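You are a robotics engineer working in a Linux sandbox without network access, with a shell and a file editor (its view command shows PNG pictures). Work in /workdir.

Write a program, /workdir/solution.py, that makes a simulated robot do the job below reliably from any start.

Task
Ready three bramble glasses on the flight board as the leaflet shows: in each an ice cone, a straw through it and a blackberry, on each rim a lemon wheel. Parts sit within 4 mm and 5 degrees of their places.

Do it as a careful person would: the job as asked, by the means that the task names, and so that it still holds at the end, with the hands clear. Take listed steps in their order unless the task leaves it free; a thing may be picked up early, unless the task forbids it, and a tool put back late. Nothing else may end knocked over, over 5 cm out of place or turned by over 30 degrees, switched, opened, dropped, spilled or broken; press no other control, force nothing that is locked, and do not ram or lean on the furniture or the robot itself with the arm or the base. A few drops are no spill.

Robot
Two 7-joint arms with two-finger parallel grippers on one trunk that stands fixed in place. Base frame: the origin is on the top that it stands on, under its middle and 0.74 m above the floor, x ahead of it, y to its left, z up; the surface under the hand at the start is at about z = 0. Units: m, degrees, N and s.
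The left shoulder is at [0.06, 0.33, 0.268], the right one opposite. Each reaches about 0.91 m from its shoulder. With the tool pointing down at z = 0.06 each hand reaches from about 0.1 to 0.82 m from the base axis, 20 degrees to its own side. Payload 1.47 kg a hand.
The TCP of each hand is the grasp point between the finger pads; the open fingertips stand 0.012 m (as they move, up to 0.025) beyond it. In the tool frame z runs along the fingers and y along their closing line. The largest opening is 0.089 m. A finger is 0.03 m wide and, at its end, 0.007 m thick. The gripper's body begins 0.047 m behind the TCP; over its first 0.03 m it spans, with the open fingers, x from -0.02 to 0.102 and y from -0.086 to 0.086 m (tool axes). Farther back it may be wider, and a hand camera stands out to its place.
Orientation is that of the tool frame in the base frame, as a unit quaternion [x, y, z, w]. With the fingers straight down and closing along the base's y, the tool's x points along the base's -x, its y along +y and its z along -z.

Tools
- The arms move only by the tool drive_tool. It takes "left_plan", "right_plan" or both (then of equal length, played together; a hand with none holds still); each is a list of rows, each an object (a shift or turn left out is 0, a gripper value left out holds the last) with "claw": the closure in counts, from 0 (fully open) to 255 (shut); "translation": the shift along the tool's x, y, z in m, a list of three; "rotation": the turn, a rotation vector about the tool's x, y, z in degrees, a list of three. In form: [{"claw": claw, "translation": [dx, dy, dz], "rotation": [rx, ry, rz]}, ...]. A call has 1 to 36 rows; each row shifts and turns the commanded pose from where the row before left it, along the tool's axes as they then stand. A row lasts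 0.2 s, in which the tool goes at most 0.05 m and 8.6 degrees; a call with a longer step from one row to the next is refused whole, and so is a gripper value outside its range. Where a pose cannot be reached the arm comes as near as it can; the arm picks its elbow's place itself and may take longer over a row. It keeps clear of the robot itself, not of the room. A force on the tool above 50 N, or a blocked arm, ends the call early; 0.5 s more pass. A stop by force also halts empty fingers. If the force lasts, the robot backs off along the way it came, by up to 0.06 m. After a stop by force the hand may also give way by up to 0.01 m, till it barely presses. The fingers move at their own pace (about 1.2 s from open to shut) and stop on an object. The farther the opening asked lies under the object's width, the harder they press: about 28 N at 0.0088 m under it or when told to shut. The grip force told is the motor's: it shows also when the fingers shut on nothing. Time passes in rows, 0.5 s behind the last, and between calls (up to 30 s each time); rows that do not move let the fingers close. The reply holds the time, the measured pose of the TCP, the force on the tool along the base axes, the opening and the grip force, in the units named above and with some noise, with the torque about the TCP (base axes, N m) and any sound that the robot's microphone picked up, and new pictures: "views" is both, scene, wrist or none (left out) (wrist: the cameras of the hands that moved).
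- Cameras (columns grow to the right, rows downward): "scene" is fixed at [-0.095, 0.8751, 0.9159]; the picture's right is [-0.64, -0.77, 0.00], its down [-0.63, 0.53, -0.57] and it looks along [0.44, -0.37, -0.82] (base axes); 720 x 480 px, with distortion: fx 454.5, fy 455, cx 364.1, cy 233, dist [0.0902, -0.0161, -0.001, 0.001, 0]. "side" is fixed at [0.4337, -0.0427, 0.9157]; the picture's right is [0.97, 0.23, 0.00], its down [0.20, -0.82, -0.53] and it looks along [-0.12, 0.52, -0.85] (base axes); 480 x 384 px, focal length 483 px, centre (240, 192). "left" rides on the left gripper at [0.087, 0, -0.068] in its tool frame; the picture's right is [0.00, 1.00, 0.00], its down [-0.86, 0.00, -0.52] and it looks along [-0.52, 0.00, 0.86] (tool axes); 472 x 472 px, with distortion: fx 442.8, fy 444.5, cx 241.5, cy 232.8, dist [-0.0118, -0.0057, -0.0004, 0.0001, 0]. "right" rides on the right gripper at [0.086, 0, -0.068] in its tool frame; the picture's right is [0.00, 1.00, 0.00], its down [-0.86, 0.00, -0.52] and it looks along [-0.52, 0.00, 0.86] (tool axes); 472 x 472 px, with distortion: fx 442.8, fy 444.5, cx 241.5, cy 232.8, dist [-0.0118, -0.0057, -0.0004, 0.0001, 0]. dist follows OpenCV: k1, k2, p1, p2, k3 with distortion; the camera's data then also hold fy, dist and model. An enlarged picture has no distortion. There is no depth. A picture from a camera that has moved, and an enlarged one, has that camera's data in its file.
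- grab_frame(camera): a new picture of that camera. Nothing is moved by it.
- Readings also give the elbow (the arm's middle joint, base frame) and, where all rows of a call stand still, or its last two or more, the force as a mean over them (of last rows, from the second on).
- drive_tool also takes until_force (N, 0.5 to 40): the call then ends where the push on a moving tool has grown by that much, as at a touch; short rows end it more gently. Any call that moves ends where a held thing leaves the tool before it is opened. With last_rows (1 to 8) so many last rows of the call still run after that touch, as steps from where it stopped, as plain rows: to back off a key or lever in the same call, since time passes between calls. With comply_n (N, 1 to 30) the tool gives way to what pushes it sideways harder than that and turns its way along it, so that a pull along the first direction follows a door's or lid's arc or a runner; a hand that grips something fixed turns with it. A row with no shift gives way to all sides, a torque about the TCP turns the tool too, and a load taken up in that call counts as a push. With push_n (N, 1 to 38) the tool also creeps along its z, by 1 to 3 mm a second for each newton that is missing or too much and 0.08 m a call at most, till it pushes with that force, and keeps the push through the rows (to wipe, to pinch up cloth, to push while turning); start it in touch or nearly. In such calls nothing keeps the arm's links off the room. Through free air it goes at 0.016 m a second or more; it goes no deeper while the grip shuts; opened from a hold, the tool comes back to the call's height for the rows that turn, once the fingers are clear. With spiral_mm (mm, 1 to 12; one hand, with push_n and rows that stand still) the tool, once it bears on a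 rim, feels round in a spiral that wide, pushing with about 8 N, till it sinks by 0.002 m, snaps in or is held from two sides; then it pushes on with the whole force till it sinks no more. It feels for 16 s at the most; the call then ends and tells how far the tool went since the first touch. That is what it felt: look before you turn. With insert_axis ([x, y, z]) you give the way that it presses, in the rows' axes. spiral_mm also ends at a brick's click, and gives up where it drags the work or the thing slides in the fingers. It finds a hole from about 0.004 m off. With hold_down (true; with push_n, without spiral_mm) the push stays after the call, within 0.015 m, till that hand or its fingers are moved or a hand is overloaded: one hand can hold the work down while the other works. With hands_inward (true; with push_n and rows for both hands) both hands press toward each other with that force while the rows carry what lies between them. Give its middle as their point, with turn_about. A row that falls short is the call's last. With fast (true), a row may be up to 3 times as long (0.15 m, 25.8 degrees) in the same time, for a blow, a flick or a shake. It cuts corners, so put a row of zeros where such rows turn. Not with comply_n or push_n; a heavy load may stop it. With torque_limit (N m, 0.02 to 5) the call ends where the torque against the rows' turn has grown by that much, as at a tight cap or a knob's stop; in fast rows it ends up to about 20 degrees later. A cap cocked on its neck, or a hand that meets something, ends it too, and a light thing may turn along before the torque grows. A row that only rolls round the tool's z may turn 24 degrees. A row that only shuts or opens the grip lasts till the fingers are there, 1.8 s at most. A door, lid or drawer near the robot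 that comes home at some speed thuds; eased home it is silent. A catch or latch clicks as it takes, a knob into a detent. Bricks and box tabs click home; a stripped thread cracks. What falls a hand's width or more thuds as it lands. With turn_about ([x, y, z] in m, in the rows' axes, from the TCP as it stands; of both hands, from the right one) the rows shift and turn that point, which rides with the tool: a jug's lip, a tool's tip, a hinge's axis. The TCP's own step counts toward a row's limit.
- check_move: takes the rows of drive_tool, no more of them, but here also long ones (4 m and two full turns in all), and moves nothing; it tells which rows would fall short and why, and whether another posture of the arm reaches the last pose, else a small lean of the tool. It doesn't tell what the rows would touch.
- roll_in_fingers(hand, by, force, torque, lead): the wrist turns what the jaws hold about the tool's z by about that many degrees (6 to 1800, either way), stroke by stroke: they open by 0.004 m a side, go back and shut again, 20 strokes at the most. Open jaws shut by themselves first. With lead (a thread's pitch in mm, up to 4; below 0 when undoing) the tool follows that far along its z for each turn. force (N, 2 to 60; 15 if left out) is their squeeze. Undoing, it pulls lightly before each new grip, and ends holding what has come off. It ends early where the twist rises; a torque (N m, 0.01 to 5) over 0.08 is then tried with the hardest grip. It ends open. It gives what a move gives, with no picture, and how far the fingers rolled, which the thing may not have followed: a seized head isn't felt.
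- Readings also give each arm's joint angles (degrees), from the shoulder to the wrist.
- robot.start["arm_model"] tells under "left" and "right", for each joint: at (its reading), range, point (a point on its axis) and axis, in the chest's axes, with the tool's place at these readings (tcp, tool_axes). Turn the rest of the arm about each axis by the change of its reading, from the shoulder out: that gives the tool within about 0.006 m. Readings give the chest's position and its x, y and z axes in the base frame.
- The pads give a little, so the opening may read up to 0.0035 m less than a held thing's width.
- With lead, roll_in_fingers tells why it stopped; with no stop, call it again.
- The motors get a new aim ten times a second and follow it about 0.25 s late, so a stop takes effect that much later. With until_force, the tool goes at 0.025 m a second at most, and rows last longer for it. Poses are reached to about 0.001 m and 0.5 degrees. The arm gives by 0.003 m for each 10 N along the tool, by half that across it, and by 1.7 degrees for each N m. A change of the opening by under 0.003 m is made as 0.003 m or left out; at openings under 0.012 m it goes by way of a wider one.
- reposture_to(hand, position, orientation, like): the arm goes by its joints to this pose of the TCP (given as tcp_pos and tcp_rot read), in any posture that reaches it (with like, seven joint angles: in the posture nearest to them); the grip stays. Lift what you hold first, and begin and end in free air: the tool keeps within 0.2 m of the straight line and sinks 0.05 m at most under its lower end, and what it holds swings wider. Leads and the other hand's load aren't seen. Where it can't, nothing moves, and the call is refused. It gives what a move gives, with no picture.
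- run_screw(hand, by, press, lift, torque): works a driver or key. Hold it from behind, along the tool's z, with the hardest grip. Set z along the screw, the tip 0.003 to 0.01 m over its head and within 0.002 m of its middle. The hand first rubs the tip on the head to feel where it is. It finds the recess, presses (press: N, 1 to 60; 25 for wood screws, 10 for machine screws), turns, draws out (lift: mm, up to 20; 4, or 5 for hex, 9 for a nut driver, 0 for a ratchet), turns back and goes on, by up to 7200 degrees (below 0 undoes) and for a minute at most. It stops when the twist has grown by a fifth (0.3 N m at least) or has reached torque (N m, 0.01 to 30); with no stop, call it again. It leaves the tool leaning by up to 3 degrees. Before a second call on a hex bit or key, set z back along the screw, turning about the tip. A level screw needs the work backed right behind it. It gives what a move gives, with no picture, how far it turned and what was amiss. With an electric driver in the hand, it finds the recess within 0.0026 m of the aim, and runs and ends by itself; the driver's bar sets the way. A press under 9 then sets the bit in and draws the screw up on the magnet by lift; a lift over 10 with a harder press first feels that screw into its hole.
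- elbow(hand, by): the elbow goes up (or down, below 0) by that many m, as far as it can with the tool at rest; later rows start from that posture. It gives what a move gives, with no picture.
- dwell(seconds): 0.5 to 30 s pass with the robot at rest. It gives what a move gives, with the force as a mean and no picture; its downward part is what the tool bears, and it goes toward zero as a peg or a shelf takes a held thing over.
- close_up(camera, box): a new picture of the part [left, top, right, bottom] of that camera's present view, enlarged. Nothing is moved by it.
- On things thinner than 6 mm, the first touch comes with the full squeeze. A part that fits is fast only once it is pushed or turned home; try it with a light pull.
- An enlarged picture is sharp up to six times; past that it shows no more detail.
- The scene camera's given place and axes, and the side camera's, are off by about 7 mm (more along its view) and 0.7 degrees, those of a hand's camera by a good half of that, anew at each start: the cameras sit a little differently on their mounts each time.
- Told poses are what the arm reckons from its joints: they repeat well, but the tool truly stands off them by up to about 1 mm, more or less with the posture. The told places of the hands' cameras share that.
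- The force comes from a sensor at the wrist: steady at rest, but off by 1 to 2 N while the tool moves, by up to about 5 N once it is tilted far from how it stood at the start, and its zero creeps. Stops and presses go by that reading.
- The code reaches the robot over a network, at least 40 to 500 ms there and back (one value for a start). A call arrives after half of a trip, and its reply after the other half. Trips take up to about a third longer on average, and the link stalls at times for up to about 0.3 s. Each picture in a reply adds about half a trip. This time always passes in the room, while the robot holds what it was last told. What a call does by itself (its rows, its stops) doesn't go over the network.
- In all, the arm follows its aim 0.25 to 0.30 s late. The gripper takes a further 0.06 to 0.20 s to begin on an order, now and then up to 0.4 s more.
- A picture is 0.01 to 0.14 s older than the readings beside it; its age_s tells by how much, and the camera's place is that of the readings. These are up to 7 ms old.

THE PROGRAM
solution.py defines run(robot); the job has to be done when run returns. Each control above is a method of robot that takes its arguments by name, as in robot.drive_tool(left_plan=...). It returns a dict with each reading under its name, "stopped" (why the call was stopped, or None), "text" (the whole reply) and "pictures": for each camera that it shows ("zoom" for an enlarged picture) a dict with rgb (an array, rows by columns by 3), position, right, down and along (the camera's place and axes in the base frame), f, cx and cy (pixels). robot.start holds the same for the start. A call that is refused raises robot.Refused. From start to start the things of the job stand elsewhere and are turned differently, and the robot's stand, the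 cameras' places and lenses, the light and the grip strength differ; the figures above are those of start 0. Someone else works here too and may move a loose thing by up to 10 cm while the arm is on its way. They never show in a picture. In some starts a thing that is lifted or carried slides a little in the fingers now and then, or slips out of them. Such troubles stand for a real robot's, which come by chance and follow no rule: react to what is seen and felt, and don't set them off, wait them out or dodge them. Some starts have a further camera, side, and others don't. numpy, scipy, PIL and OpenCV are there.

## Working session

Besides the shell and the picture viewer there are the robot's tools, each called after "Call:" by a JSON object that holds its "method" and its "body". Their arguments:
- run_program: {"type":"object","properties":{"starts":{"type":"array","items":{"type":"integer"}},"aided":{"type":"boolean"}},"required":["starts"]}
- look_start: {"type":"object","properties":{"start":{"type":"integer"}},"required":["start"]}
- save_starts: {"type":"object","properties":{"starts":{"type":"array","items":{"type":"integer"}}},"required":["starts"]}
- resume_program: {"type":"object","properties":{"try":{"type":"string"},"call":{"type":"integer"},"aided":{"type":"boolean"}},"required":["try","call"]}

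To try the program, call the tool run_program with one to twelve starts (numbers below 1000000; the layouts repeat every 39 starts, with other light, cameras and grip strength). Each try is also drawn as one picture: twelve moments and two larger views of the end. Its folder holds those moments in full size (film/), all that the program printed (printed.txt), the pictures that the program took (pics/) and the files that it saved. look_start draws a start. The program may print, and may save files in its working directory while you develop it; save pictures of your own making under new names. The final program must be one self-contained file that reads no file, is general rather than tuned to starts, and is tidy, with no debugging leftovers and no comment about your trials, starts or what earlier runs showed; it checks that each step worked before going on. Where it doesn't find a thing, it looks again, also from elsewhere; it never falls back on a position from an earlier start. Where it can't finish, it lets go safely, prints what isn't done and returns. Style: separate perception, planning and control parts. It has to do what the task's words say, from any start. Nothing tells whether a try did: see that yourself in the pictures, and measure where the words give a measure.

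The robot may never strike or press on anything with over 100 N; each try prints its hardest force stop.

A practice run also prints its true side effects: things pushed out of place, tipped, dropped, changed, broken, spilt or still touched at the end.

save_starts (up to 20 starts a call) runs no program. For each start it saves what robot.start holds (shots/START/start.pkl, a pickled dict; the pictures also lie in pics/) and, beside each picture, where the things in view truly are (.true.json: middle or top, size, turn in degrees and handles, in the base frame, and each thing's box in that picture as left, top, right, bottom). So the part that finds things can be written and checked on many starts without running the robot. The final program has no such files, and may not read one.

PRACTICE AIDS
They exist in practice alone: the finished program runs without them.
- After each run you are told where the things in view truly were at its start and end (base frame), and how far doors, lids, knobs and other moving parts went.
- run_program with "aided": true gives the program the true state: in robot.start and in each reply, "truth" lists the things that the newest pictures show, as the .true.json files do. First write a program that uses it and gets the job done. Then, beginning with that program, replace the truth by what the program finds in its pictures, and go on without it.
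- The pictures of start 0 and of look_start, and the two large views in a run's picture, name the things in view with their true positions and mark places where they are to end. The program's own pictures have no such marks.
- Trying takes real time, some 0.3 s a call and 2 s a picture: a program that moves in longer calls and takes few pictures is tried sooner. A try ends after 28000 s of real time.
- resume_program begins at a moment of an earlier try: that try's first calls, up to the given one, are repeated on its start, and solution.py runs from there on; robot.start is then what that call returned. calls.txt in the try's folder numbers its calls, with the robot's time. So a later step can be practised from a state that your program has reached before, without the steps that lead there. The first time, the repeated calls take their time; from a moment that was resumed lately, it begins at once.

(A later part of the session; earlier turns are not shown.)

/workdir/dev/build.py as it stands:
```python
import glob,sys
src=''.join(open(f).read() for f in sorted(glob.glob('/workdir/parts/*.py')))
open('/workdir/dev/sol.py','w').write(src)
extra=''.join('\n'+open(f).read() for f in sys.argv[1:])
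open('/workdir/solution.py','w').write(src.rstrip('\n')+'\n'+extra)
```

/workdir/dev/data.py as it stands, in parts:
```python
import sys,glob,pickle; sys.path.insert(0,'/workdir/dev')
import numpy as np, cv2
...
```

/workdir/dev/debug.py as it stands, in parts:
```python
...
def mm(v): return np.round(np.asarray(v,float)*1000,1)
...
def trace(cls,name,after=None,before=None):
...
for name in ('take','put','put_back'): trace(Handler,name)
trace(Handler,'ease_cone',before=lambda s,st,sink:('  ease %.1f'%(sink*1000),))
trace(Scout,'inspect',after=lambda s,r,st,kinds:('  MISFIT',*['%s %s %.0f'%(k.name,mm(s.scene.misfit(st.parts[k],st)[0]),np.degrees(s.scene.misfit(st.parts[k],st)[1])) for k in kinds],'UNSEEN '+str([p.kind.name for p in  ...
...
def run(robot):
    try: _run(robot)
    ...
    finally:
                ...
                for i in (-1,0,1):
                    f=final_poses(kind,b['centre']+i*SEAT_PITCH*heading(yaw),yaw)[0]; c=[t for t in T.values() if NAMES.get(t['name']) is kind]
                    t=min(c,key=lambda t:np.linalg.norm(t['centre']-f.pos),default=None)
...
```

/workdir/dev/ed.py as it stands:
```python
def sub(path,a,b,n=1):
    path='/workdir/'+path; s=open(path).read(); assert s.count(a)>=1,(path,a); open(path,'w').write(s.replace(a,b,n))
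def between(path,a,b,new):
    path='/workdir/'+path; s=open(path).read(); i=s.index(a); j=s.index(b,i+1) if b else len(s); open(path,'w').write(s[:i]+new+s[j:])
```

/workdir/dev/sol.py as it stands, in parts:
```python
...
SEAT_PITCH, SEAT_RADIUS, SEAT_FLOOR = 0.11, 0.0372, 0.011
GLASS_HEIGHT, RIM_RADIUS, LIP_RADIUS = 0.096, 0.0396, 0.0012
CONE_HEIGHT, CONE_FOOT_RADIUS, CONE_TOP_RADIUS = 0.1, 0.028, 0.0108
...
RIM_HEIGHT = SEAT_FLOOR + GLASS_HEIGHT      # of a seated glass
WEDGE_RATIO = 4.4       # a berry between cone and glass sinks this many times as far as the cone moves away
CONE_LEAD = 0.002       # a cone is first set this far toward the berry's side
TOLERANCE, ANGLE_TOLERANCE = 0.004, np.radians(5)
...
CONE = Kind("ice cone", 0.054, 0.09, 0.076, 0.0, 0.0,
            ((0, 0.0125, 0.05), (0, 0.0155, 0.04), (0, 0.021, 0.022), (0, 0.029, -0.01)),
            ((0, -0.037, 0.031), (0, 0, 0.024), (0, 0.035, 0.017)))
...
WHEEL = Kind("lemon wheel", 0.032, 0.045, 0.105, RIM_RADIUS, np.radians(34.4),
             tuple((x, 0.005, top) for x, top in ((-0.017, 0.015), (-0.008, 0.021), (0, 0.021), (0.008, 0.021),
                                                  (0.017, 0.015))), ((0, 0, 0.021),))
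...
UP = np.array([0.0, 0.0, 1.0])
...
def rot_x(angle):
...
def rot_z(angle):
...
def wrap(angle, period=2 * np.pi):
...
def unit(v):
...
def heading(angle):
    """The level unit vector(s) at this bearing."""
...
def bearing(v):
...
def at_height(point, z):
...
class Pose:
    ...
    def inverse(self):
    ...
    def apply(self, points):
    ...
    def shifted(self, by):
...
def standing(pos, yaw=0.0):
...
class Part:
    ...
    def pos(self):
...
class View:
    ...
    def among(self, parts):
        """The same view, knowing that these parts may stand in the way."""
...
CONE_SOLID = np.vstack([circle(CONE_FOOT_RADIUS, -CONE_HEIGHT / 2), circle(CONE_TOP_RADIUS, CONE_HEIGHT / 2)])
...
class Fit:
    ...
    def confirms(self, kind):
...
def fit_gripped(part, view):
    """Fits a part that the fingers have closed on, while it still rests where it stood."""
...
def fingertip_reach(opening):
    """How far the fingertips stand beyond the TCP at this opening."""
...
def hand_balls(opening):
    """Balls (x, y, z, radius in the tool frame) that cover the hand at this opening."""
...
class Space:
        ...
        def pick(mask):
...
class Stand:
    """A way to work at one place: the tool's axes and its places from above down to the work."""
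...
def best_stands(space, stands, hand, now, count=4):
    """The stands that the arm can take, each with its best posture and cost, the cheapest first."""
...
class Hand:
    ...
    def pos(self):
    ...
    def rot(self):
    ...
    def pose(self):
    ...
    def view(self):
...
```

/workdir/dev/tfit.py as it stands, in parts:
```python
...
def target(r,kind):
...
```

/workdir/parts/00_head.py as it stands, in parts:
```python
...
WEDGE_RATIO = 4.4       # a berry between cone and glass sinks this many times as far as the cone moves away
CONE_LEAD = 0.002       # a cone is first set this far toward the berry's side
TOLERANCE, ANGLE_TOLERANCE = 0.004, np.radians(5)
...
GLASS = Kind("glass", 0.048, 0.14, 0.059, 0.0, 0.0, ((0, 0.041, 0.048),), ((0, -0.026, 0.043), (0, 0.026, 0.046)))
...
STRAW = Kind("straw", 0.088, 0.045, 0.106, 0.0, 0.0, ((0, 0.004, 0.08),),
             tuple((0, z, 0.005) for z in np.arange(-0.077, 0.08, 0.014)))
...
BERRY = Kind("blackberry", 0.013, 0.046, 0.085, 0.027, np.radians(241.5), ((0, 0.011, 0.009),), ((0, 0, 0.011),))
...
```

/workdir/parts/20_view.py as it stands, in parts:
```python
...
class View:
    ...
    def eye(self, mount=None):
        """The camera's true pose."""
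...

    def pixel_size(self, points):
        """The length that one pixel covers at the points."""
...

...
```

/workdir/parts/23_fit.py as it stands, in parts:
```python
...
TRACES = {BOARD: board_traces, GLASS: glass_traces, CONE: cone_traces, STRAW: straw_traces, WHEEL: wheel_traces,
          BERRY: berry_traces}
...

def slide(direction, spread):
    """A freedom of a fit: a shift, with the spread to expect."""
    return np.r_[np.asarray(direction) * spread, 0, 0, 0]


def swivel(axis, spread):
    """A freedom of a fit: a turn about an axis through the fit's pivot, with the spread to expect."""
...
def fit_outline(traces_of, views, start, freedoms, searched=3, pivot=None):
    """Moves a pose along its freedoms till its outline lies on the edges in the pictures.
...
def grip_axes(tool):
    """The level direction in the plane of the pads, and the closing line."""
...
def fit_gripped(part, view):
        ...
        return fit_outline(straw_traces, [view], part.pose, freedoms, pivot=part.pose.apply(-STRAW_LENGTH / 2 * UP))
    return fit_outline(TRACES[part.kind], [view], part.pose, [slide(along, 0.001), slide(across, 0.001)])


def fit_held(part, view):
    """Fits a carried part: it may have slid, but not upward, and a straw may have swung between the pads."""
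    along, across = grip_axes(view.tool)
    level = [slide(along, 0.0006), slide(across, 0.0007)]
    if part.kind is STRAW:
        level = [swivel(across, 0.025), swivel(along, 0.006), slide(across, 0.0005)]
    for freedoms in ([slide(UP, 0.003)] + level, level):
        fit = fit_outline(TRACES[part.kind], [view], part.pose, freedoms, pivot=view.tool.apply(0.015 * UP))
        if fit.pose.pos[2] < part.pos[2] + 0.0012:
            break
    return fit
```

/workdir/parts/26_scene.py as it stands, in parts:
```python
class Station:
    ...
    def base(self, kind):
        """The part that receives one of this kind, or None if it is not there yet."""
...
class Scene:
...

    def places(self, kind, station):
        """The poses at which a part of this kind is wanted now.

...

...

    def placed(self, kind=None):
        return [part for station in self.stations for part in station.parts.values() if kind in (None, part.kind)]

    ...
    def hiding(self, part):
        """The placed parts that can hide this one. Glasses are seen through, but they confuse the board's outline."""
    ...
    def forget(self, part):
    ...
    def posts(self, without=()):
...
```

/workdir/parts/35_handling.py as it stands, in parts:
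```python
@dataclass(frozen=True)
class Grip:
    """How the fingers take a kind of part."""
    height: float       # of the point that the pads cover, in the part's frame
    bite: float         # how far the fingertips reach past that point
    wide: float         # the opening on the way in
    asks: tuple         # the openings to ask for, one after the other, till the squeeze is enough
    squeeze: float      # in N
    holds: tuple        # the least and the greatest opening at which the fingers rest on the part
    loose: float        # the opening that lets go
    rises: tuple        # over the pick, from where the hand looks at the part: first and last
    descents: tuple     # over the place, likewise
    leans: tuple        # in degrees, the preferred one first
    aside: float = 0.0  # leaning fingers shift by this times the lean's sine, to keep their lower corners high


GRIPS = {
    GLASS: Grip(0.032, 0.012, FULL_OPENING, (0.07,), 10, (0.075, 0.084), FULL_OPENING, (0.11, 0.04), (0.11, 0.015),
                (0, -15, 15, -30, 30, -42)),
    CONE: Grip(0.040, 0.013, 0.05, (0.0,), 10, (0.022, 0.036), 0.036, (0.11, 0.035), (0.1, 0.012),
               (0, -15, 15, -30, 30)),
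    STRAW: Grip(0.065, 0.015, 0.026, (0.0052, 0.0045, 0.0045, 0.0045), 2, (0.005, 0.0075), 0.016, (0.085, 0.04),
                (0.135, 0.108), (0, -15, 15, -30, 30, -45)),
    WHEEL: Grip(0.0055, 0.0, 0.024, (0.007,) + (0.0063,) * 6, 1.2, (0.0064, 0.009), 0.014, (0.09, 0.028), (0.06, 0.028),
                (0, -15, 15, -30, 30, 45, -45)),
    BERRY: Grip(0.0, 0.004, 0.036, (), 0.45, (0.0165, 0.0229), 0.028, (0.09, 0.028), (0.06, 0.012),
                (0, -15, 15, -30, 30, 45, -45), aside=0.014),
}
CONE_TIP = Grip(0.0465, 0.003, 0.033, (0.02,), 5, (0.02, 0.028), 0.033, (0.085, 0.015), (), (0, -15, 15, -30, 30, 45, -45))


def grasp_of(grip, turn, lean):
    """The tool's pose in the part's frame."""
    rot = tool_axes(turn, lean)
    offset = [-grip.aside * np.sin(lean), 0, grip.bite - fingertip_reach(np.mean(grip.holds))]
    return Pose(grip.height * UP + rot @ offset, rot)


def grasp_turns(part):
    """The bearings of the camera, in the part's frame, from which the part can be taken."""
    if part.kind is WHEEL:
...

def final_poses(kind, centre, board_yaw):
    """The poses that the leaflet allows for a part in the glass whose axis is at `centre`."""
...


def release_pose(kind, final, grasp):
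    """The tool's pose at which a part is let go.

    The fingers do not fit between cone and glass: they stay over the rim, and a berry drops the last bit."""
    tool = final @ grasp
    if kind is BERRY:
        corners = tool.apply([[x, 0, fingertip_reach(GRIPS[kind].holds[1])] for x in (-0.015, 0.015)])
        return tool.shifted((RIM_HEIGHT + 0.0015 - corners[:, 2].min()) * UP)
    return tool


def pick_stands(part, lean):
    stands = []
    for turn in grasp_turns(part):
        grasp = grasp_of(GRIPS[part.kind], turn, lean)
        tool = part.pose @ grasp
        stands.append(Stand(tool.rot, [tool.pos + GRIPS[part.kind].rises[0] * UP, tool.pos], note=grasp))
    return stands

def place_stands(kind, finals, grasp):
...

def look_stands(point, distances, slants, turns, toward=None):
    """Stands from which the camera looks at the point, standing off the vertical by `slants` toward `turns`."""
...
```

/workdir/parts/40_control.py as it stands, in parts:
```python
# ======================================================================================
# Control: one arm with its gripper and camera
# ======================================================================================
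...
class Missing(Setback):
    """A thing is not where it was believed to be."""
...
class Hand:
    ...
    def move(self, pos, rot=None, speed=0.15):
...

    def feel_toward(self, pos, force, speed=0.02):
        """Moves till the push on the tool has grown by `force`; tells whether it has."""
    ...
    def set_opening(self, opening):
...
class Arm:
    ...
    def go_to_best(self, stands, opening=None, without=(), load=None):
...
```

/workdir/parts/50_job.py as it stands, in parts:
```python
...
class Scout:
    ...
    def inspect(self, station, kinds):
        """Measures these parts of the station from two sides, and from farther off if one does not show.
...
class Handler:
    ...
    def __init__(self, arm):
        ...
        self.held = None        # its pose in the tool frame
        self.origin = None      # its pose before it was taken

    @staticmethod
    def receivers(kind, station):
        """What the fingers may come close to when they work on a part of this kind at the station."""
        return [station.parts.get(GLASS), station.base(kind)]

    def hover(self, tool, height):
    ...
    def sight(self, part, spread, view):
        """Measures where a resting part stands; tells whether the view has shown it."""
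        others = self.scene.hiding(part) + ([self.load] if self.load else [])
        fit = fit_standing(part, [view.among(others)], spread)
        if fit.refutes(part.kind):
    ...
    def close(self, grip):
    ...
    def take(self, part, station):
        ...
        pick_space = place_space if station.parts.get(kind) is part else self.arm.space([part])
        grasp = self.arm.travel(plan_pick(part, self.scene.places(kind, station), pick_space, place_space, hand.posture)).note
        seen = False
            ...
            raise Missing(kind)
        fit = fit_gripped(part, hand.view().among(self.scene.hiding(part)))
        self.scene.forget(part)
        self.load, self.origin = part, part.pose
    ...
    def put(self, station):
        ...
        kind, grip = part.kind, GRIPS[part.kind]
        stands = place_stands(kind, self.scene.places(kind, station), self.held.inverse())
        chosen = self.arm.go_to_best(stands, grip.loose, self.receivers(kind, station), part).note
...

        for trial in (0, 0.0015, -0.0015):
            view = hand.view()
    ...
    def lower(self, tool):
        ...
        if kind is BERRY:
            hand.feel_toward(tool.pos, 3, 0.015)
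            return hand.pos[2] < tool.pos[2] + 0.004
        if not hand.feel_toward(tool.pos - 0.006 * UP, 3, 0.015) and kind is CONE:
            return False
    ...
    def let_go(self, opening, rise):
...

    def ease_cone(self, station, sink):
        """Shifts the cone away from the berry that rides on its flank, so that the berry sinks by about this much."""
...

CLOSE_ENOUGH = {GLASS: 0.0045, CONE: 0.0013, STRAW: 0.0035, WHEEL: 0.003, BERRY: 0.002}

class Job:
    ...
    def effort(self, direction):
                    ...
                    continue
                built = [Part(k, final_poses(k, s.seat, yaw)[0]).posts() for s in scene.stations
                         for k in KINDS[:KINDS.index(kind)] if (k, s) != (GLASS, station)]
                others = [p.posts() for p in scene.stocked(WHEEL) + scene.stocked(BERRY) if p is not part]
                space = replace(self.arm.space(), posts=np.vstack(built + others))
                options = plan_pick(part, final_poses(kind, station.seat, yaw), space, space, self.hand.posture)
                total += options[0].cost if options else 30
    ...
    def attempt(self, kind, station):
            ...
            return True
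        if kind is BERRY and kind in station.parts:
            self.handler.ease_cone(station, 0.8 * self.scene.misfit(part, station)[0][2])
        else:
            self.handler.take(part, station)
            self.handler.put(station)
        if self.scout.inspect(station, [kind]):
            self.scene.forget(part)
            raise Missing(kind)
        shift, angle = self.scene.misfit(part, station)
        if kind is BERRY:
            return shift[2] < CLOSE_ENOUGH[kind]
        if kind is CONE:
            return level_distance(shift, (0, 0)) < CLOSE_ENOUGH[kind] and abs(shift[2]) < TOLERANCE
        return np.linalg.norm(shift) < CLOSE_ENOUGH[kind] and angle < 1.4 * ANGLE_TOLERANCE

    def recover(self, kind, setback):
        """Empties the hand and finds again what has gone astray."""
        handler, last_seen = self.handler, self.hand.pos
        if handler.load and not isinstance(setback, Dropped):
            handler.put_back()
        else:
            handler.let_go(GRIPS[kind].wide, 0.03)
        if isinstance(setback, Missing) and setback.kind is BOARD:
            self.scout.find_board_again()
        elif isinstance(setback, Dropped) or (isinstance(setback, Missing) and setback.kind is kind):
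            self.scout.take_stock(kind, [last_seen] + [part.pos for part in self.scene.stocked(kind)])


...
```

```bash
cd /workdir && grep -H -i -B3 "left the tool" runs/01[0-6]*/printed.txt runs/01[2-6]*/log.txt runs/025*/log.txt | cut -c1-210 | sed 's/^runs.//' | head -50; grep -B8 -A3 "DROPPED" runs/026_start1/log.txt runs/040_start9/log.txt | cut -c1-170 | sed 's/^runs.//' | head -70
```

```text
010_start0/printed.txt-    ~~~~~~~~~~~~~~~~~^^^^^^^^^^^^^^^^^^^^^^^^^^^^^^^^^^^^^^^^^^^^^^^^^^
010_start0/printed.txt-  File "solution.py", line 504, in move_through
010_start0/printed.txt-    raise Setback(f"the {self.side} hand was stopped: {stopped}")
010_start0/printed.txt:<run_path>.Setback: the left hand was stopped: stopped in row 5 (left hand): the held thing left the tool; the commanded pose is now the measured one
--
011_start0/printed.txt-    ~~~~~~~~~~~~~~~~~^^^^^^^^^^^^^^^^^^^^^^^^^^^^^^^^^^^^^^^^^^^^^^^^^^
011_start0/printed.txt-  File "solution.py", line 504, in move_through
011_start0/printed.txt-    raise Setback(f"the {self.side} hand was stopped: {stopped}")
011_start0/printed.txt:<run_path>.Setback: the left hand was stopped: stopped in row 5 (left hand): the held thing left the tool; the commanded pose is now the measured one
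--
012_start0/log.txt-chest position: [-0.0, -0.0001, 0.2683]
012_start0/log.txt-chest axes: [[1.0, 0.0, 0.0], [0.0, 1.0, 0.0], [0.0, 0.0, 1.0]]
012_start0/log.txt-heard: thud
012_start0/log.txt:stopped in row 6 (left hand): the held thing left the tool; the commanded pose is now the measured one
--
016_start2/log.txt-   posture off 13.6 [ 30.   3.  -1. 127.   0.  50.  44.] [ 16.   3.  13. 127.  -1.  50.  44.]
016_start2/log.txt-lemon wheel lean 0 grip 0.0053 17.4 touch True -0.1 [-1.6  0.8  1.1] err [0.5 0.9 0. ] 3 1 call 452
016_start2/log.txt-blackberry lean -15 grip 0.0195 4.4 touch True 3.2 [-1.3  0.4  0.9] err [  1.2   1.  -17. ] 32 5 call 486
016_start2/log.txt:   !! 505 552.1 drive_tool stopped in row 3 (left hand): the held thing left the tool; the commanded pose is now the measured one [] [ 0.462  -0.0617  0.0702]
016_start2/log.txt:  LOST blackberry the left hand was stopped: stopped in row 3 (left hand): the held thing left the tool; the commanded pose is now the measured one rise 0.038 call 505
--
016_start4/log.txt-FAILED blackberry Setback('no way there') call 459
016_start4/log.txt-   REFUSED 0 call 481 [ -1. -26. -16. 145.  48.   1.  72.] [ 17. -42. -31. 144.  96. -43.  80.] [0.5201 0.5282 0.3617] [0.3529 0.6423 0.3669] tilt [60. 71. 61.] minz 0.362 dev 0.055 open
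016_start4/log.txt-blackberry lean 0 grip 0.0194 4.7 touch False 0.1 [ 0.1  0.  -0.3] err [  5.9   0.5 -15. ] 26 10 call 499
016_start4/log.txt:   !! 520 534.3 drive_tool stopped in row 6 (left hand): the held thing left the tool; the commanded pose is now the measured one [] [0.4062 0.4067 0.1141]
016_start4/log.txt:  LOST blackberry the left hand was stopped: stopped in row 6 (left hand): the held thing left the tool; the commanded pose is now the measured one rise 0.081 call 520
--
025_start42/log.txt-   !! 355 387.1 drive_tool None ['heard: thud'] [0.2679 0.2236 0.3397]
025_start42/log.txt-straw lean 0 grip 0.0061 4.2 touch True 98.7 [0.1 0.  0.3] err [ -1. 109.   0.] 0 False call 356
025_start42/log.txt-  close straw 6.1/0.3 6.1/0.2 6.1/0.0 6.1/0.3 6.1/0.1 6.1/0.0 5.5/3.3 5.5/3.9 5.5/4.2 5.5/3.7 5.5/3.1 5.5/3.7
025_start42/log.txt:   !! 396 434.2 drive_tool stopped in row 6 (left hand): the held thing left the tool; the commanded pose is now the measured one [] [ 0.2638 -0.1538  0.2409]
025_start42/log.txt:  LOST straw the left hand was stopped: stopped in row 6 (left hand): the held thing left the tool; the commanded pose is now the measured one rise 0.079 call 396
--
025_start6/log.txt-  FALLEN blackberry {'name': 'garnish blackberry', 'centre': [0.076, 0.464, 0.077], 'size': [0.022, 0.019, 0.018], 'yaw': 41.0, 'tilt': 74, 'foot_top_z': [0.063, 0.091]} call 615
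025_start6/log.txt-blackberry lean 15 grip 0.0195 3.6 touch False -0.4 [ 0.  -0.2  0.2] err [ -0.8   0.4 -13. ] 19 0 call 652
025_start6/log.txt-  touched on the way down [0.0001 0.0001 0.0021] [0.  0.  0.7]
025_start6/log.txt:   !! 668 683.9 drive_tool stopped in row 1 (left hand): the held thing left the tool; the commanded pose is now the measured one [] [0.4025 0.4488 0.0338]
026_start1/log.txt- 136   feel True [ 0.2 -0.1  8.6] [ 0.   0.1 -2.6] lean -16
026_start1/log.txt- 139   v46 put standing glass q 0.41 sh 1.00 moved [3.6 6.4 0. ] tilt 0.0 ERR [ 5.1  6.2 -5. ] tilt 8
026_start1/log.txt- 139 == glass 1 t=231
026_start1/log.txt- 146   v47 take standing glass q 0.61 sh 1.00 moved [0.6 1.2 0. ] tilt 0.0 ERR [0.3 0.7 0. ] tilt 0
026_start1/log.txt- 150   v48 take standing glass q 0.50 sh 1.00 moved [0.1 0.3 0. ] tilt 0.0 ERR [0.4 1.  0. ] tilt 0
026_start1/log.txt- 154   feel False [-0.2  0.3  0.1] [ 0.5 -0.4  0. ] lean 0
026_start1/log.txt- 155   closed 80.7 mm 27.7 N lean 0
026_start1/log.txt- 156   v49 take gripped glass q 0.52 sh 0.23 moved [-0.2  0.6 -0. ] tilt 0.0 ERR [ 0.2  1.7 -0. ] tilt 0
026_start1/log.txt: 157    DROPPED drive_tool stopped in row 7 (left hand): the held t [487.2 689.9 183.8]
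026_start1/log.txt- 157   SETBACK in take Dropped the part has slipped out of the fingers
026_start1/log.txt- 163   v51 take_stock standing glass q 0.63 sh 1.00 moved [-0.  0.  0.] tilt 0.0 ERR [-0.1  0.1  0. ] tilt 0
026_start1/log.txt- 163 stock glass [[496.0, 692.0, 48.0]]
--
026_start1/log.txt-1042   v279 take_stock standing blackberry q 0.33 sh 1.00 UNCONFIRMED moved [-0.2 -0.   0. ] tilt 0.0 ERR [-52.8 115.5 -69. ] tilt 38 yaw 73
026_start1/log.txt-1042 stock blackberry [[412.0, 267.0, 13.0], [392.0, 357.0, 13.0]]
026_start1/log.txt-1045   travel cost 3.2 take
026_start1/log.txt-1049   v280 take standing blackberry q 0.54 sh 1.00 moved [-0.9 -1.2  0. ] tilt 0.0 ERR [-1.1 -0.6  0. ] tilt 0 yaw 8
026_start1/log.txt-1053   v281 take standing blackberry q 0.35 sh 1.00 moved [0.1 0.1 0. ] tilt 0.0 ERR [-1.1 -0.5  0. ] tilt 0 yaw 10
026_start1/log.txt-1057   feel True [ 0.5 -0.2  1.8] [-0.1 -0.7  1.2] lean -30
026_start1/log.txt-1060   closed 21.1 mm 7.5 N lean -30
026_start1/log.txt-1061   v282 take gripped blackberry q 0.36 sh 0.71 moved [ 1.  -0.9  0. ] tilt 0.0 ERR [ 0.9 -1.4  0. ] tilt 1 yaw 9
026_start1/log.txt:1062    DROPPED drive_tool stopped in row 1 (left hand): the held t [388.8 345.3  39.5]
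026_start1/log.txt-1062   SETBACK in take Dropped the part has slipped out of the fingers
026_start1/log.txt-1068   v284 take_stock standing blackberry q 0.67 sh 1.00 moved [0.  0.1 0. ] tilt 0.0 ERR [-0.4  1.   0. ] tilt 0 yaw 18
026_start1/log.txt-1068   v284 take_stock standing blackberry q 0.50 sh 1.00 moved [ 0.1 -0.1  0. ] tilt 0.0 ERR [1.4 1.5 0. ] tilt 0 yaw 54
--
040_start9/log.txt- 110   v37 inspect freely glass q 0.66 sh 1.00 moved [ 1.3 -1.1  0.3] tilt 0.0 ERR [-1.1 -1.   0.3] tilt 0
040_start9/log.txt- 110   MISFIT glass [ 1.3 -1.1  0.3] 0 
040_start9/log.txt- 110 == glass 0 t=199
040_start9/log.txt- 117   v38 take standing glass q 0.68 sh 1.00 moved [ 0.  -0.3  0. ] tilt 0.0 ERR [-0.2 -1.2  0. ] tilt 0
040_start9/log.txt- 121   v39 take standing glass q 0.48 sh 1.00 moved [0.1 0.2 0. ] tilt 0.0 ERR [-0.1 -1.   0. ] tilt 0
040_start9/log.txt- 125   feel False [ 0.2  0.2 -0.5] [-0.6  0.1  0.2] lean 0
040_start9/log.txt- 126   closed 80.7 mm 27.5 N lean 0
040_start9/log.txt- 127   v40 take gripped glass q 0.67 sh 0.23 moved [-0.3 -0.2 -0. ] tilt 0.0 ERR [-0.4 -1.2 -0. ] tilt 0
040_start9/log.txt: 128    DROPPED drive_tool stopped in row 5 (left hand): the held t [374.6 326.5 153.6]
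040_start9/log.txt- 128   SETBACK in move Dropped the part has slipped out of the fingers
040_start9/log.txt- 128   SETBACK in take Dropped the part has slipped out of the fingers
040_start9/log.txt- 134   v42 take_stock resting glass q 0.67 sh 1.00 moved [-0. -0.  0.] tilt 0.0 ERR [-0.1 -0.8  0. ] tilt 0
--
040_start9/log.txt- 573   feel False [ 0.5 -0.6 -0.2] [-0.3  0.   0.2] lean -0
040_start9/log.txt- 574   closed 7.4 mm 10.2 N lean -0
040_start9/log.txt- 575   v131 take gripped straw q 0.52 sh 0.30 moved [ 1.5 -0.1 -0.1] tilt 2.7 ERR [ 9.6 -1.3 -2. ] tilt 10
040_start9/log.txt- 577   v132 sight_load held straw q 0.62 sh 0.48 moved [-1.7  0.6  0.4] tilt 3.0 ERR [ 7.2  7.6 -1.3] tilt 10
040_start9/log.txt- 580   v133 sight_load held straw q 0.58 sh 0.63 moved [-2.4 -2.9  0.6] tilt 3.4 ERR [ 4.9  5.6 -0.9] tilt 9
040_start9/log.txt- 580   v133 put standing ice cone q 0.31 sh 0.88 moved [ 2.4 -5.1  0. ] tilt 0.0 ERR [-0.9 -1.   0.3] tilt 0
040_start9/log.txt- 584   v134 sight_load held straw q 0.57 sh 0.63 moved [-0.5 -0.1 -0.5] tilt 0.2 ERR [ 3.6  4.9 -0.6] tilt 5
040_start9/log.txt- 584   v134 put standing ice cone q 0.42 sh 0.81 moved [-0.1 -0.4  0. ] tilt 0.0 ERR [-0.9 -1.4  0.3] tilt 0
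040_start9/log.txt: 589    DROPPED drive_tool stopped in row 4 (left hand): the held t [218.1  20.2 175.2]
040_start9/log.txt- 589   SETBACK in feel_toward Dropped the part has slipped out of the fingers
040_start9/log.txt- 589   SETBACK in put Dropped the part has slipped out of the fingers
040_start9/log.txt- 595   v136 take_stock resting straw q 0.40 sh 1.00 UNCONFIRMED moved [ 1.3  4.5 -1. ] tilt 4.8 ERR [ -4.1  -6.1 -17. ] tilt 11
```

```bash
cd /workdir && cat dev/tlead.py; python3 dev/tlead.py 040; cat dev/exp8.py | head -40; tail -30 runs/044_start10/printed.txt | cut -c1-200
```

```text
import sys,glob,pickle,re,numpy as np
for pre in sys.argv[1:]:
  for d in sorted(glob.glob('/workdir/runs/%s*'%pre)):
    E=pickle.load(open(d+'/end.pkl','rb'))
    a=E['board'][1]+E['direction']+np.radians(241.5); F=np.array([[np.cos(a),np.sin(a),0],[-np.sin(a),np.cos(a),0],[0,0,1]])
    out={}
    for l in open(d+'/log.txt'):
        m=re.search(r'== ([a-z ]+) (-?\d)',l)
        if m: st=m.group(2)
        m=re.search(r'MISFIT (ice cone|straw|blackberry) \[([^\]]*)\]',l)
        if m:
            v=F@np.array([float(x) for x in m.group(2).split()]); k=m.group(1)[0]
            out.setdefault(st,[]).append('c(%.1f %.1f)'%(v[0]+2,v[1]) if k=='i' else 's(%.1f %.1f)'%tuple(v[:2]) if k=='s' else 'B(z %.1f ->lead %.1f, t %.1f)'%(v[2],(v[2]+.5)/4.4,v[1]))
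    for st,o in out.items(): print(d[14:],st,*o)
040_start10 1 c(2.2 -0.2) s(-1.1 -1.0) B(z 5.4 ->lead 1.3, t 0.1) B(z 0.5 ->lead 0.2, t -1.7)
040_start10 0 c(1.9 -0.8) s(1.1 1.4) B(z 9.1 ->lead 2.2, t 0.6) B(z -0.3 ->lead 0.0, t 0.7)
040_start10 -1 c(1.8 0.6) s(0.3 0.4) B(z 2.0 ->lead 0.6, t -4.9) B(z 1.9 ->lead 0.5, t -4.9)
040_start11 1 c(1.1 -0.4) s(-1.4 -0.9) B(z 4.1 ->lead 1.0, t -1.8) B(z 0.2 ->lead 0.2, t -1.6)
040_start11 0 c(2.5 -0.9) s(-0.5 1.1) B(z 8.5 ->lead 2.0, t 4.1) B(z 3.9 ->lead 1.0, t 3.1) B(z 1.9 ->lead 0.5, t 2.3)
040_start11 -1 c(2.5 1.4) c(3.3 -1.0) c(2.5 -0.5) s(0.5 -0.4) B(z 8.4 ->lead 2.0, t 0.3) B(z 3.8 ->lead 1.0, t 0.4) B(z 3.1 ->lead 0.8, t 0.4) B(z -1.1 ->lead -0.1, t -0.2)
040_start13 1 c(2.2 -0.1) s(1.5 -0.3) B(z 10.8 ->lead 2.6, t 1.5) B(z -4.8 ->lead -1.0, t 5.8)
040_start13 0 c(1.4 1.2) c(2.8 0.4) s(-0.3 0.4)
040_start13 -1 c(2.1 0.3) s(-8.6 4.3) s(0.1 -1.2) B(z 15.9 ->lead 3.7, t -2.8)
040_start14 1 c(2.7 1.6) c(2.9 0.4) s(-1.1 -0.0) B(z 9.6 ->lead 2.3, t -0.6) B(z 3.0 ->lead 0.8, t -0.3) B(z -6.3 ->lead -1.3, t 2.0)
040_start14 0 c(1.3 -2.7) c(2.9 -0.3) s(-1.1 0.1)
040_start14 -1 c(2.0 -0.3) B(z 5.0 ->lead 1.2, t -2.1) B(z -0.5 ->lead 0.0, t -2.5)
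040_start15 1 c(2.5 0.3) s(1.2 0.8) B(z 13.1 ->lead 3.1, t 0.6) B(z -1.4 ->lead -0.2, t 2.8)
040_start15 0 c(1.9 0.2) s(0.2 -0.3) B(z 7.9 ->lead 1.9, t -4.3) B(z 1.6 ->lead 0.5, t -4.7)
040_start15 -1 c(2.5 1.3) c(2.5 -0.5) s(0.4 0.4) B(z 14.5 ->lead 3.4, t -2.4) B(z -5.7 ->lead -1.2, t -1.8)
040_start9 1 c(0.7 0.8) c(0.7 0.4) s(-0.6 -1.3) B(z -0.4 ->lead 0.0, t 0.8)
040_start9 0 c(1.6 1.3) c(2.2 -0.1) s(6.9 -0.2) s(5.3 2.7) B(z -20.6 ->lead -4.6, t 0.7)
040_start9 -1 c(1.7 0.6) B(z 3.3 ->lead 0.9, t 0.6) B(z -2.8 ->lead -0.5, t 2.4)

np.set_printoptions(precision=2,suppress=True,linewidth=200)
def run(robot):
    j=Job(robot); h=j.hand; rig=h.rig
    j.spare_arm.travel([Stand(None, [], posture=PARKED)]); j.scout.find_wall()
    j.scout.room.clutter_y=-.15; j.arm.go_to_best([Stand(tool_axes(t,0),[np.array([.29,.02,.3])]) for t in (0,1,2,3,4,5)])
    j.arm.go_to_best([Stand(tool_axes(t,-.5),[np.array([.29,.02,.13])]) for t in (0,1,2,3,4,5)])
    rig.call('dwell',seconds=1); v0=h.view(); c0=np.array(rig.reply['pictures']['left']['position'])
    g=Grid((.22,-.05),(.36,.09),.0002)
    def plan(v):
        w=copy.copy(v); w.told=v0.told; w.tool=v0.tool
        return np.nan_to_num(g.warp(w,v.rgb.mean(2).astype(np.float32),0.012),nan=128).astype(np.float32)
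    win=cv2.createHanningWindow(g.shape[::-1],cv2.CV_32F); tot=np.zeros(3)
    for d in [[.25,0,0]]*8+[[-.25,0,0]]*6+[[0,.25,0]]*8:
        h.drive([{'translation':(np.array(d)*1e-3@h.rot).tolist()}]); tot+=d
        v=h.view(); W=np.eye(2,3,dtype=np.float32); cv2.findTransformECC(plan(v0),plan(v),W,cv2.MOTION_TRANSLATION)
        e=v.eye(); hit=lambda e:e.pos+e.rot[:,2]*(0.012-e.pos[2])/e.rot[2,2]
        print(tot[:2],'read',(h.pos-v0.tool.pos)[:2]*1e3,'cam',(np.array(rig.reply['pictures']['left']['position'])-c0)[:2]*1e3,'hit',(hit(e)-hit(v0.eye()))[:2]*1e3,'seen',-W[::-1,2]*.2)
[0.25 0.  ] read [0. 0.] cam [0. 0.] hit [0. 0.] seen [ 0.01 -0.  ]
[0.5 0. ] read [0. 0.] cam [0. 0.] hit [0. 0.] seen [ 0.01 -0.02]
[0.75 0.  ] read [ 0.8 -0.9] cam [ 0.8 -0.9] hit [ 0.91 -0.97] seen [ 0.7  -0.78]
[1. 0.] read [ 0.7 -0.8] cam [ 0.7 -0.9] hit [ 0.83 -0.87] seen [ 0.67 -0.7 ]
[1.25 0.  ] read [ 0.7 -0.8] cam [ 0.7 -0.9] hit [ 0.81 -0.87] seen [ 0.67 -0.69]
[1.5 0. ] read [ 0.7 -0.8] cam [ 0.7 -0.9] hit [ 0.81 -0.87] seen [ 0.67 -0.69]
[1.75 0.  ] read [ 0.7 -0.8] cam [ 0.7 -0.9] hit [ 0.81 -0.87] seen [ 0.66 -0.71]
[2. 0.] read [ 2.2 -0.9] cam [ 2. -1.] hit [ 2.2  -0.85] seen [ 1.99 -1.1 ]
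[1.75 0.  ] read [ 2.1 -0.9] cam [ 1.9 -0.9] hit [ 2.12 -0.85] seen [ 1.94 -1.08]
[1.5 0. ] read [ 1.4 -0.1] cam [ 1.3 -0.1] hit [ 1.49 -0.06] seen [ 1.23 -0.3 ]
[1.25 0.  ] read [ 1.4 -0.2] cam [ 1.3 -0.2] hit [ 1.47 -0.16] seen [ 1.24 -0.38]
[1. 0.] read [ 0.6 -0.9] cam [ 0.4 -0.9] hit [ 0.67 -0.79] seen [ 0.57 -0.67]
[0.75 0.  ] read [ 0.7 -0.9] cam [ 0.5 -0.9] hit [ 0.77 -0.81] seen [ 0.63 -0.71]
[0.5 0. ] read [ 0.7 -0.9] cam [ 0.5 -0.9] hit [ 0.77 -0.81] seen [ 0.63 -0.72]
[0.5  0.25] read [ 0.1 -0.2] cam [0. 0.] hit [ 0.12 -0.12] seen [-0.14  0.06]
[0.5 0.5] read [ 0.2 -0.3] cam [ 0.1 -0.1] hit [ 0.24 -0.24] seen [-0.05 -0.03]
[0.5  0.75] read [ 0.2 -0.3] cam [ 0.1 -0.1] hit [ 0.22 -0.24] seen [-0.08 -0.03]
[0.5 1. ] read [0.8 0.5] cam [0.6 0.7] hit [0.86 0.48] seen [0.6 0.3]
[0.5  1.25] read [0.7 0.5] cam [0.5 0.7] hit [0.76 0.5 ] seen [0.51 0.34]
[0.5 1.5] read [0.  1.3] cam [-0.1  1.3] hit [0.08 1.36] seen [-0.22  1.12]
[0.5  1.75] read [0.  1.2] cam [-0.1  1.2] hit [0.08 1.24] seen [-0.18  0.99]
[0.5 2. ] read [0.  1.2] cam [-0.1  1.2] hit [0.08 1.26] seen [-0.17  1.06]
```

```bash
cd /workdir && cat > /tmp/e1.py <<'EOF'
import sys; sys.path.insert(0,'/workdir/dev')
from ed import *
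sub('parts/00_head.py','CONE_LEAD = 0.002       # a cone is first set this far toward the berry\'s side','CONE_LEAD = 0.0004      # a cone is first set this far toward the berry\'s side')
between('parts/23_fit.py','def fit_held(',None,'''def fit_held(part, view):
    """Fits a carried part: it may have slid, but not upward, and a straw may have swung between the pads.

    One picture does not tell how far off a small part is, so that gets only one freedom in the plane of the pads."""
    along, across = grip_axes(view.tool)
    down, level, sideways = slide(UP, 0.003), slide(along, 0.0006), slide(across, 0.0007)
    if part.kind is STRAW:
        swings = [swivel(across, 0.025), swivel(along, 0.006), sideways]
        choices = [[down] + swings, swings]
    elif part.kind is GLASS:
        choices = [[down, level, sideways], [level, sideways]]
    else:
        choices = [[down, sideways], [sideways]] if view.slant(part.pos) > 0.4 else [[sideways]]
    for freedoms in choices:
        fit = fit_outline(TRACES[part.kind], [view], part.pose, freedoms, pivot=view.tool.apply(0.015 * UP))
        if fit.pose.pos[2] < part.pos[2] + 0.0012:
            break
    return fit


''')
sub('parts/23_fit.py','''    return fit_outline(TRACES[part.kind], [view], part.pose, [slide(along, 0.001), slide(across, 0.001)])
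''','''    freedoms = [slide(across, 0.001)] + [slide(along, 0.001)] * bool(view.slant(part.pos) < STEEP_ENOUGH)
    return fit_outline(TRACES[part.kind], [view], part.pose, freedoms)
''')
sub('parts/23_fit.py','''

def slide(direction''','''STEEP_ENOUGH = 1.05     # a flatter line of sight shows neither a glass's rim nor a shift on the table well


def slide(direction''')
sub('parts/20_view.py','''    def pixel_size(self''','''    def slant(self, point):
        """How far the line of sight to the point is from the vertical."""
        return float(np.arccos(unit(self.eye().pos - point)[2]))

    def pixel_size(self''')

between('parts/35_handling.py','    BERRY: Grip(','def grasp_of','''    BERRY: Grip(0.0, 0.004, 0.036, (), 0.45, (0.0165, 0.0229), 0.026, (0.09, 0.028), (0.06, 0.012),
                (0, -15, 15, -30, 30, 45, -45), aside=0.014),
}
CONE_TIP = Grip(0.0465, 0.001, 0.031, (0.0,), 5, (0.019, 0.028), 0.029, (0.085, 0.015), (), (0, -15, 15, -30, 30, 45, -45))


''')
between('parts/35_handling.py','def release_pose','def pick_stands','''def release_pose(kind, final, grasp):
    """The tool's pose at which a part is let go.

    The fingers do not fit between cone and glass: they come as low as they can, and a berry drops the last bit."""
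    tool = final @ grasp
    if kind is not BERRY:
        return tool
    grip, margin = GRIPS[kind], 0.0017
    tips = tool.apply([[x, side * y, fingertip_reach(grip.holds[1]) - back] for side in (-1, 1)
                       for y in (grip.holds[1] / 2 - 0.001, grip.loose / 2 + 0.008)
                       for x, back in [(x, 0) for x in np.linspace(-0.015, 0.015, 11)]
                       + [(x, back) for x in (-0.015, 0.015) for back in np.linspace(0, 0.02, 9)]])
    inward = np.cross(UP, final.rot[:, 0])
    radii = np.linalg.norm((tips - final.pos)[:, None, :2] - kind.offset * np.outer([-1, 1], inward[:2]), axis=2)
    return tool


''')
EOF
echo skip
```

```text
skip
```

```bash
cd /workdir && python3 - <<'EOF'
s=open('/tmp/e1.py').read()
i=s.index("between('parts/35_handling.py','def release_pose'")
exec(s[:i])
between('parts/35_handling.py','def final_poses','def look_stands','''@dataclass
class Target:
    """Where a part is to go: in the glass with this axis, the leaflet's long axis lying at the bearing `yaw`."""
    kind: Kind
    axis: np.ndarray
    yaw: float

    def poses(self):
        kind, direction = self.kind, self.yaw + self.kind.bearing
        pos = at_height(self.axis, kind.final_height) + kind.offset * heading(direction)
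        if kind is WHEEL:
            return [standing(pos, direction + turn) for turn in (0, np.pi)]
        if kind is BERRY:
            return [Pose(pos, rot_z(direction + turn) @ rot_x(roll))       # it rolls as it falls, so any roll will do
                    for roll in np.radians([0, -15, 15, -30, 30, -45, 45, -60, 60]) for turn in (np.pi / 2, -np.pi / 2)]
        return [standing(pos, direction + turn) for turn in np.radians(np.arange(0.0, 360, 15))]

    def release(self, pose, grasp):
        """The tool's pose at which the part is let go.

        The fingers do not fit between cone and glass: they come as low as they can, and a berry drops the last bit."""
        tool = pose @ grasp
        if self.kind is not BERRY:
            return tool
        grip, margin = GRIPS[BERRY], 0.0018
        outline = ([(x, 0) for x in np.linspace(-0.015, 0.015, 13)]
                   + [(x, back) for x in (-0.015, 0.015) for back in np.linspace(0, 0.02, 11)])
        points = tool.apply([[x, side * y, fingertip_reach(grip.holds[1]) - back] for x, back in outline
                             for y in (grip.holds[1] / 2 - 0.001, grip.loose / 2 + 0.008) for side in (-1, 1)])
        radii = np.linalg.norm((points - self.axis)[:, :2], axis=1)
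        flank = np.interp(radii - margin, [CONE_TOP_RADIUS, CONE_FOOT_RADIUS], CONE.final_height + CONE_SOLID[[-1, 0], 2])
        floor = np.where(radii > RIM_RADIUS - LIP_RADIUS - margin, RIM_HEIGHT + margin, flank)
        return tool.shifted((floor - points[:, 2]).max() * UP)

    def stands(self, grasp):
        stands = []
        for pose in self.poses():
            if (pose @ grasp).rot[2, 2] < -0.6:
                tool = self.release(pose, grasp)
                drop = tool.pos[2] - (pose @ grasp).pos[2]
                cost = 200 * max(drop - 0.025, 0) + 3 * max(abs(tool.rot[2, 0]) - 0.3, 0) * (self.kind is STRAW)
                stands.append(Stand(tool.rot, [tool.pos + GRIPS[self.kind].descents[0] * UP, tool.pos], cost, note=pose))
        return stands


def pick_stands(part, lean):
    stands = []
    for turn in grasp_turns(part):
        grasp = grasp_of(GRIPS[part.kind], turn, lean)
        tool = part.pose @ grasp
        stands.append(Stand(tool.rot, [tool.pos + GRIPS[part.kind].rises[0] * UP, tool.pos], note=grasp))
    return stands


def plan_pick(part, target, pick_space, place_space, now):
    """Stands to take the part from, such that it can be put in its place afterwards; the best first."""
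    grip, options = GRIPS[part.kind], []
    for rank, lean in enumerate(np.radians(grip.leans)):
        penalty = 0.5 * abs(lean) + 0.02 * rank
        if options and options[0].cost < penalty + 1.2:
            break
        picks = best_stands(pick_space, pick_stands(part, lean), hand_balls(grip.wide), now)
        if not picks:
            continue
        places = best_stands(place_space, target.stands(picks[0].note), hand_balls(grip.loose), picks[0].posture, count=1)
        options += [replace(pick, cost=pick.cost + place.cost + penalty) for pick in picks for place in places]
        options.sort(key=lambda stand: stand.cost)
    return options


def cone_tip_stands(cone, direction):
    """Stands to pinch a cone's top from, round its straw, with the jaws closing along this bearing."""
    frame, stands = standing(cone.pos, direction), []
    for turn in (np.pi / 2, -np.pi / 2):
        for lean in np.radians(CONE_TIP.leans):
            tool = frame @ grasp_of(CONE_TIP, turn, lean)
            stands.append(Stand(tool.rot, [tool.pos + CONE_TIP.rises[0] * UP, tool.pos], cost=abs(lean) + max(lean, 0)))
    return stands


''')
between('parts/26_scene.py','    def places(self','    def placed(','''    def target(self, kind, station):
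        """Where a part of this kind is wanted now.

        A falling berry wedges the cone aside, and can be let down but not raised: till it is in, the cone leads."""
        axis = station.axis(kind)
        if kind is CONE and BERRY not in station.parts:
            axis = axis + CONE_LEAD * heading(self.yaw + BERRY.bearing)
        return Target(kind, axis, self.yaw)

    def misfit(self, part, station):
        """How far a placed part is from its place, as a shift and as an angle."""
        place = self.target(part.kind, station).poses()[0]
        turn = abs(wrap(part.pose.yaw - place.yaw, np.pi)) if part.kind is WHEEL else 0.0
        return part.pos - place.pos, max(part.pose.tilt, turn)

''')
sub('parts/40_control.py','''    def feel_toward(''','''    def settle_finely(self, pos, rot, direction):
        """The joints come to rest only at steps, which are about a millimetre at the tool.

        This tries one such rest after the other, till the error along the direction is small."""
        rng = np.random.default_rng(0)
        for count in range(20):
            error = self.pos - pos
            if abs(error @ direction) < 0.0001 + 0.00001 * count and np.linalg.norm(error) < 0.0009:
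                return
            self.move(pos + np.cross(direction, rng.uniform(-0.0005, 0.0005, 3)), rot @ rot_z(rng.uniform(-0.01, 0.01)), 0.02)

    def feel_toward(''')
J='parts/50_job.py'
sub(J,'''        others = self.scene.hiding(part) + ([self.load] if self.load else [])
''','''        if part.kind is GLASS and view.slant(part.pose.apply(GLASS_HEIGHT / 2 * UP)) > STEEP_ENOUGH:
            return False
        others = self.scene.hiding(part) + ([self.load] if self.load else [])
''')
sub(J,'''        return [station.parts.get(GLASS), station.base(kind)]''','''        return [station.parts.get(GLASS), station.parts.get(CONE) if kind in (STRAW, BERRY) else None]''')
sub(J,'plan_pick(part, self.scene.places(kind, station),','plan_pick(part, self.scene.target(kind, station),')
between(J,'        stands = place_stands(kind','        for trial in (0, 0.0015','''        stands = self.scene.target(kind, station).stands(self.held.inverse())
        chosen = self.arm.go_to_best(stands, grip.loose, self.receivers(kind, station), part).note

        def place():
            return min(self.scene.target(kind, station).poses(), key=lambda pose: np.linalg.norm(pose.rot - chosen.rot))

        def goal():
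            return self.scene.target(kind, station).release(place(), self.held.inverse())

''')
sub(J,'''            hand.feel_toward(tool.pos, 3, 0.015)
            return hand.pos[2] < tool.pos[2] + 0.004
''','''            hand.feel_toward(tool.pos + 0.001 * UP, 3, 0.015)
            if hand.pos[2] < tool.pos[2] + 0.004:
                hand.settle_finely(tool.pos, tool.rot, tool.rot[:, 1])
            return hand.pos[2] < tool.pos[2] + 0.004
''')
between(J,'    def ease_cone(','# ======================================================================================\n# The job: its steps','''    def shift_cone(self, station, shift):
        """Pinches a cone's top with the jaws' middle off by `shift`, so that they draw it there."""
        hand, cone, glass = self.hand, station.parts[CONE], station.parts[GLASS]
        hand.set_opening(CONE_TIP.wide + 2 * np.linalg.norm(shift))
        close_by = [part for part in station.parts.values() if part.kind is not STRAW]
        stand = self.arm.go_to_best(cone_tip_stands(cone, bearing(shift)), without=close_by)
        grasp, across = standing(cone.pos).inverse() @ Pose(stand.path[-1], stand.rot), stand.rot[:, 1]
        with suppress(Missing):
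            self.sight(cone, 0.001, hand.view())
        self.hover(standing(cone.pos) @ grasp, CONE_TIP.rises[-1])
        if not self.sight(cone, 0.0007, hand.view()):
            raise Missing(CONE)
        tool = standing(cone.pos + shift - self.skew * across) @ grasp
        if not hand.feel_toward(tool.pos, 3):
            hand.settle_finely(tool.pos, tool.rot, across)
            if self.close(CONE_TIP):
                self.learn_skew(cone, hand.view())
            hand.set_opening(CONE_TIP.loose)
            fit_gripped(cone, hand.view())
        self.let_go(CONE_TIP.loose, CONE_TIP.rises[0])

    def learn_skew(self, cone, view):
        """The jaws centre what they hold, so a cone in them tells how far the camera's reckoning is off sideways."""
        fit = fit_gripped(cone, view)
        if fit.confirms(CONE):
            self.skews.append(view.tool.inverse().apply(fit.pose.apply(CONE_HEIGHT / 2 * UP))[1])

    @property
    def skew(self):
        return np.median(self.skews) if self.skews else 0.0


''')
sub(J,'''        self.origin = None      # its pose before it was taken
''','''        self.origin = None      # its pose before it was taken
        self.skews = []         # how far sideways of the jaws' middle the camera has seen gripped cones
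''')
sub(J,'''        fit = fit_gripped(part, hand.view().among(self.scene.hiding(part)))
''','''        view = hand.view().among(self.scene.hiding(part))
        fit = fit_gripped(part, view)
        if kind is CONE:
            self.learn_skew(part, view)
''')
sub(J,'''built = [Part(k, final_poses(k, s.seat, yaw)[0]).posts()''','''built = [Part(k, Target(k, s.seat, yaw).poses()[0]).posts()''')
sub(J,'''if (k, s) != (GLASS, station)]''','''if s is not station or k not in (GLASS, CONE)]''')
sub(J,'plan_pick(part, final_poses(kind, station.seat, yaw), space','plan_pick(part, Target(kind, station.seat, yaw), space')
between(J,'        if kind is BERRY and kind in station.parts:','    def recover(','''        if kind is BERRY and kind in station.parts:
            sink = 0.8 * self.scene.misfit(part, station)[0][2]
            self.handler.shift_cone(station, sink / WEDGE_RATIO * heading(bearing(station.seat - part.pos)))
        else:
            self.handler.take(part, station)
            self.handler.put(station)
        if part in self.scout.inspect(station, [CONE, kind] if kind in (STRAW, BERRY) else [kind]):
            self.scene.forget(part)
            raise Missing(kind)
        shift, angle = self.scene.misfit(part, station)
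        if kind is BERRY:
            return shift[2] < CLOSE_ENOUGH[kind]
        done = np.linalg.norm(shift) < CLOSE_ENOUGH[kind] and angle < 1.4 * ANGLE_TOLERANCE
        if done and kind is STRAW:
            self.true_cone(station)
        return done

    def true_cone(self, station):
        """A berry's height hangs on the cone's place, to a fraction of a millimetre."""
        for _ in range(4):
            error = at_height(self.scene.misfit(station.parts[CONE], station)[0], 0)
            if abs(error @ heading(self.scene.yaw + BERRY.bearing)) < 0.0003 and np.linalg.norm(error) < 0.0013:
                return
            self.handler.shift_cone(station, -error)
            self.scout.inspect(station, [STRAW, CONE])

''')
sub(J,'CONE: 0.0013, STRAW','CONE: 0.0025, STRAW')
sub(J,'BERRY: 0.002}','BERRY: 0.0025}')
sub('parts/35_handling.py','(0, -15, 15, -30, 30, -45)),\n    WHEEL','(0, 15, -15, 30, -30, -45)),\n    WHEEL')
D='dev/debug.py'
sub(D,"trace(Handler,'ease_cone',before=lambda s,st,sink:('  ease %.1f'%(sink*1000),))","trace(Handler,'shift_cone',before=lambda s,st,shift:('  SHIFT',mm(shift),'skews',mm(s.skews)))\ntrace(Hand,'settle_finely',after=lambda s,r,p,rot,d:('  fine %.2f'%((s.pos-p)@d*1000),mm(s.pos-p)))")
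sub(D,"final_poses(kind,b['centre']+i*SEAT_PITCH*heading(yaw),yaw)[0]","Target(kind,b['centre']+i*SEAT_PITCH*heading(yaw),yaw).poses()[0]")
EOF
python3 dev/build.py dev/debug.py && python3 -c "import solution"; rm -f log.txt; grep -n "final_poses\|place_stands\|release_pose\|\.places(" parts/*.py
```

```text
parts/22_search.py:109:        found.append((float(score[index]), at_height(grid.places(index), z)))
parts/22_search.py:127:            best = (float(score[index]), standing(at_height(grid.places(index), BOARD_TOP / 2), yaw))
```

```bash
cd /workdir && python3 - <<'EOF'
import sys; sys.path.insert(0,'/workdir/dev')
from ed import *
sub('parts/35_handling.py','3 * max(abs(tool.rot[2, 0]) - 0.3, 0) * (self.kind is STRAW)','4 * max(tool.rot[2, 0] - 0.1, 0) * (self.kind is STRAW)')
EOF
python3 dev/build.py dev/debug.py
```

```text
(no output)
```

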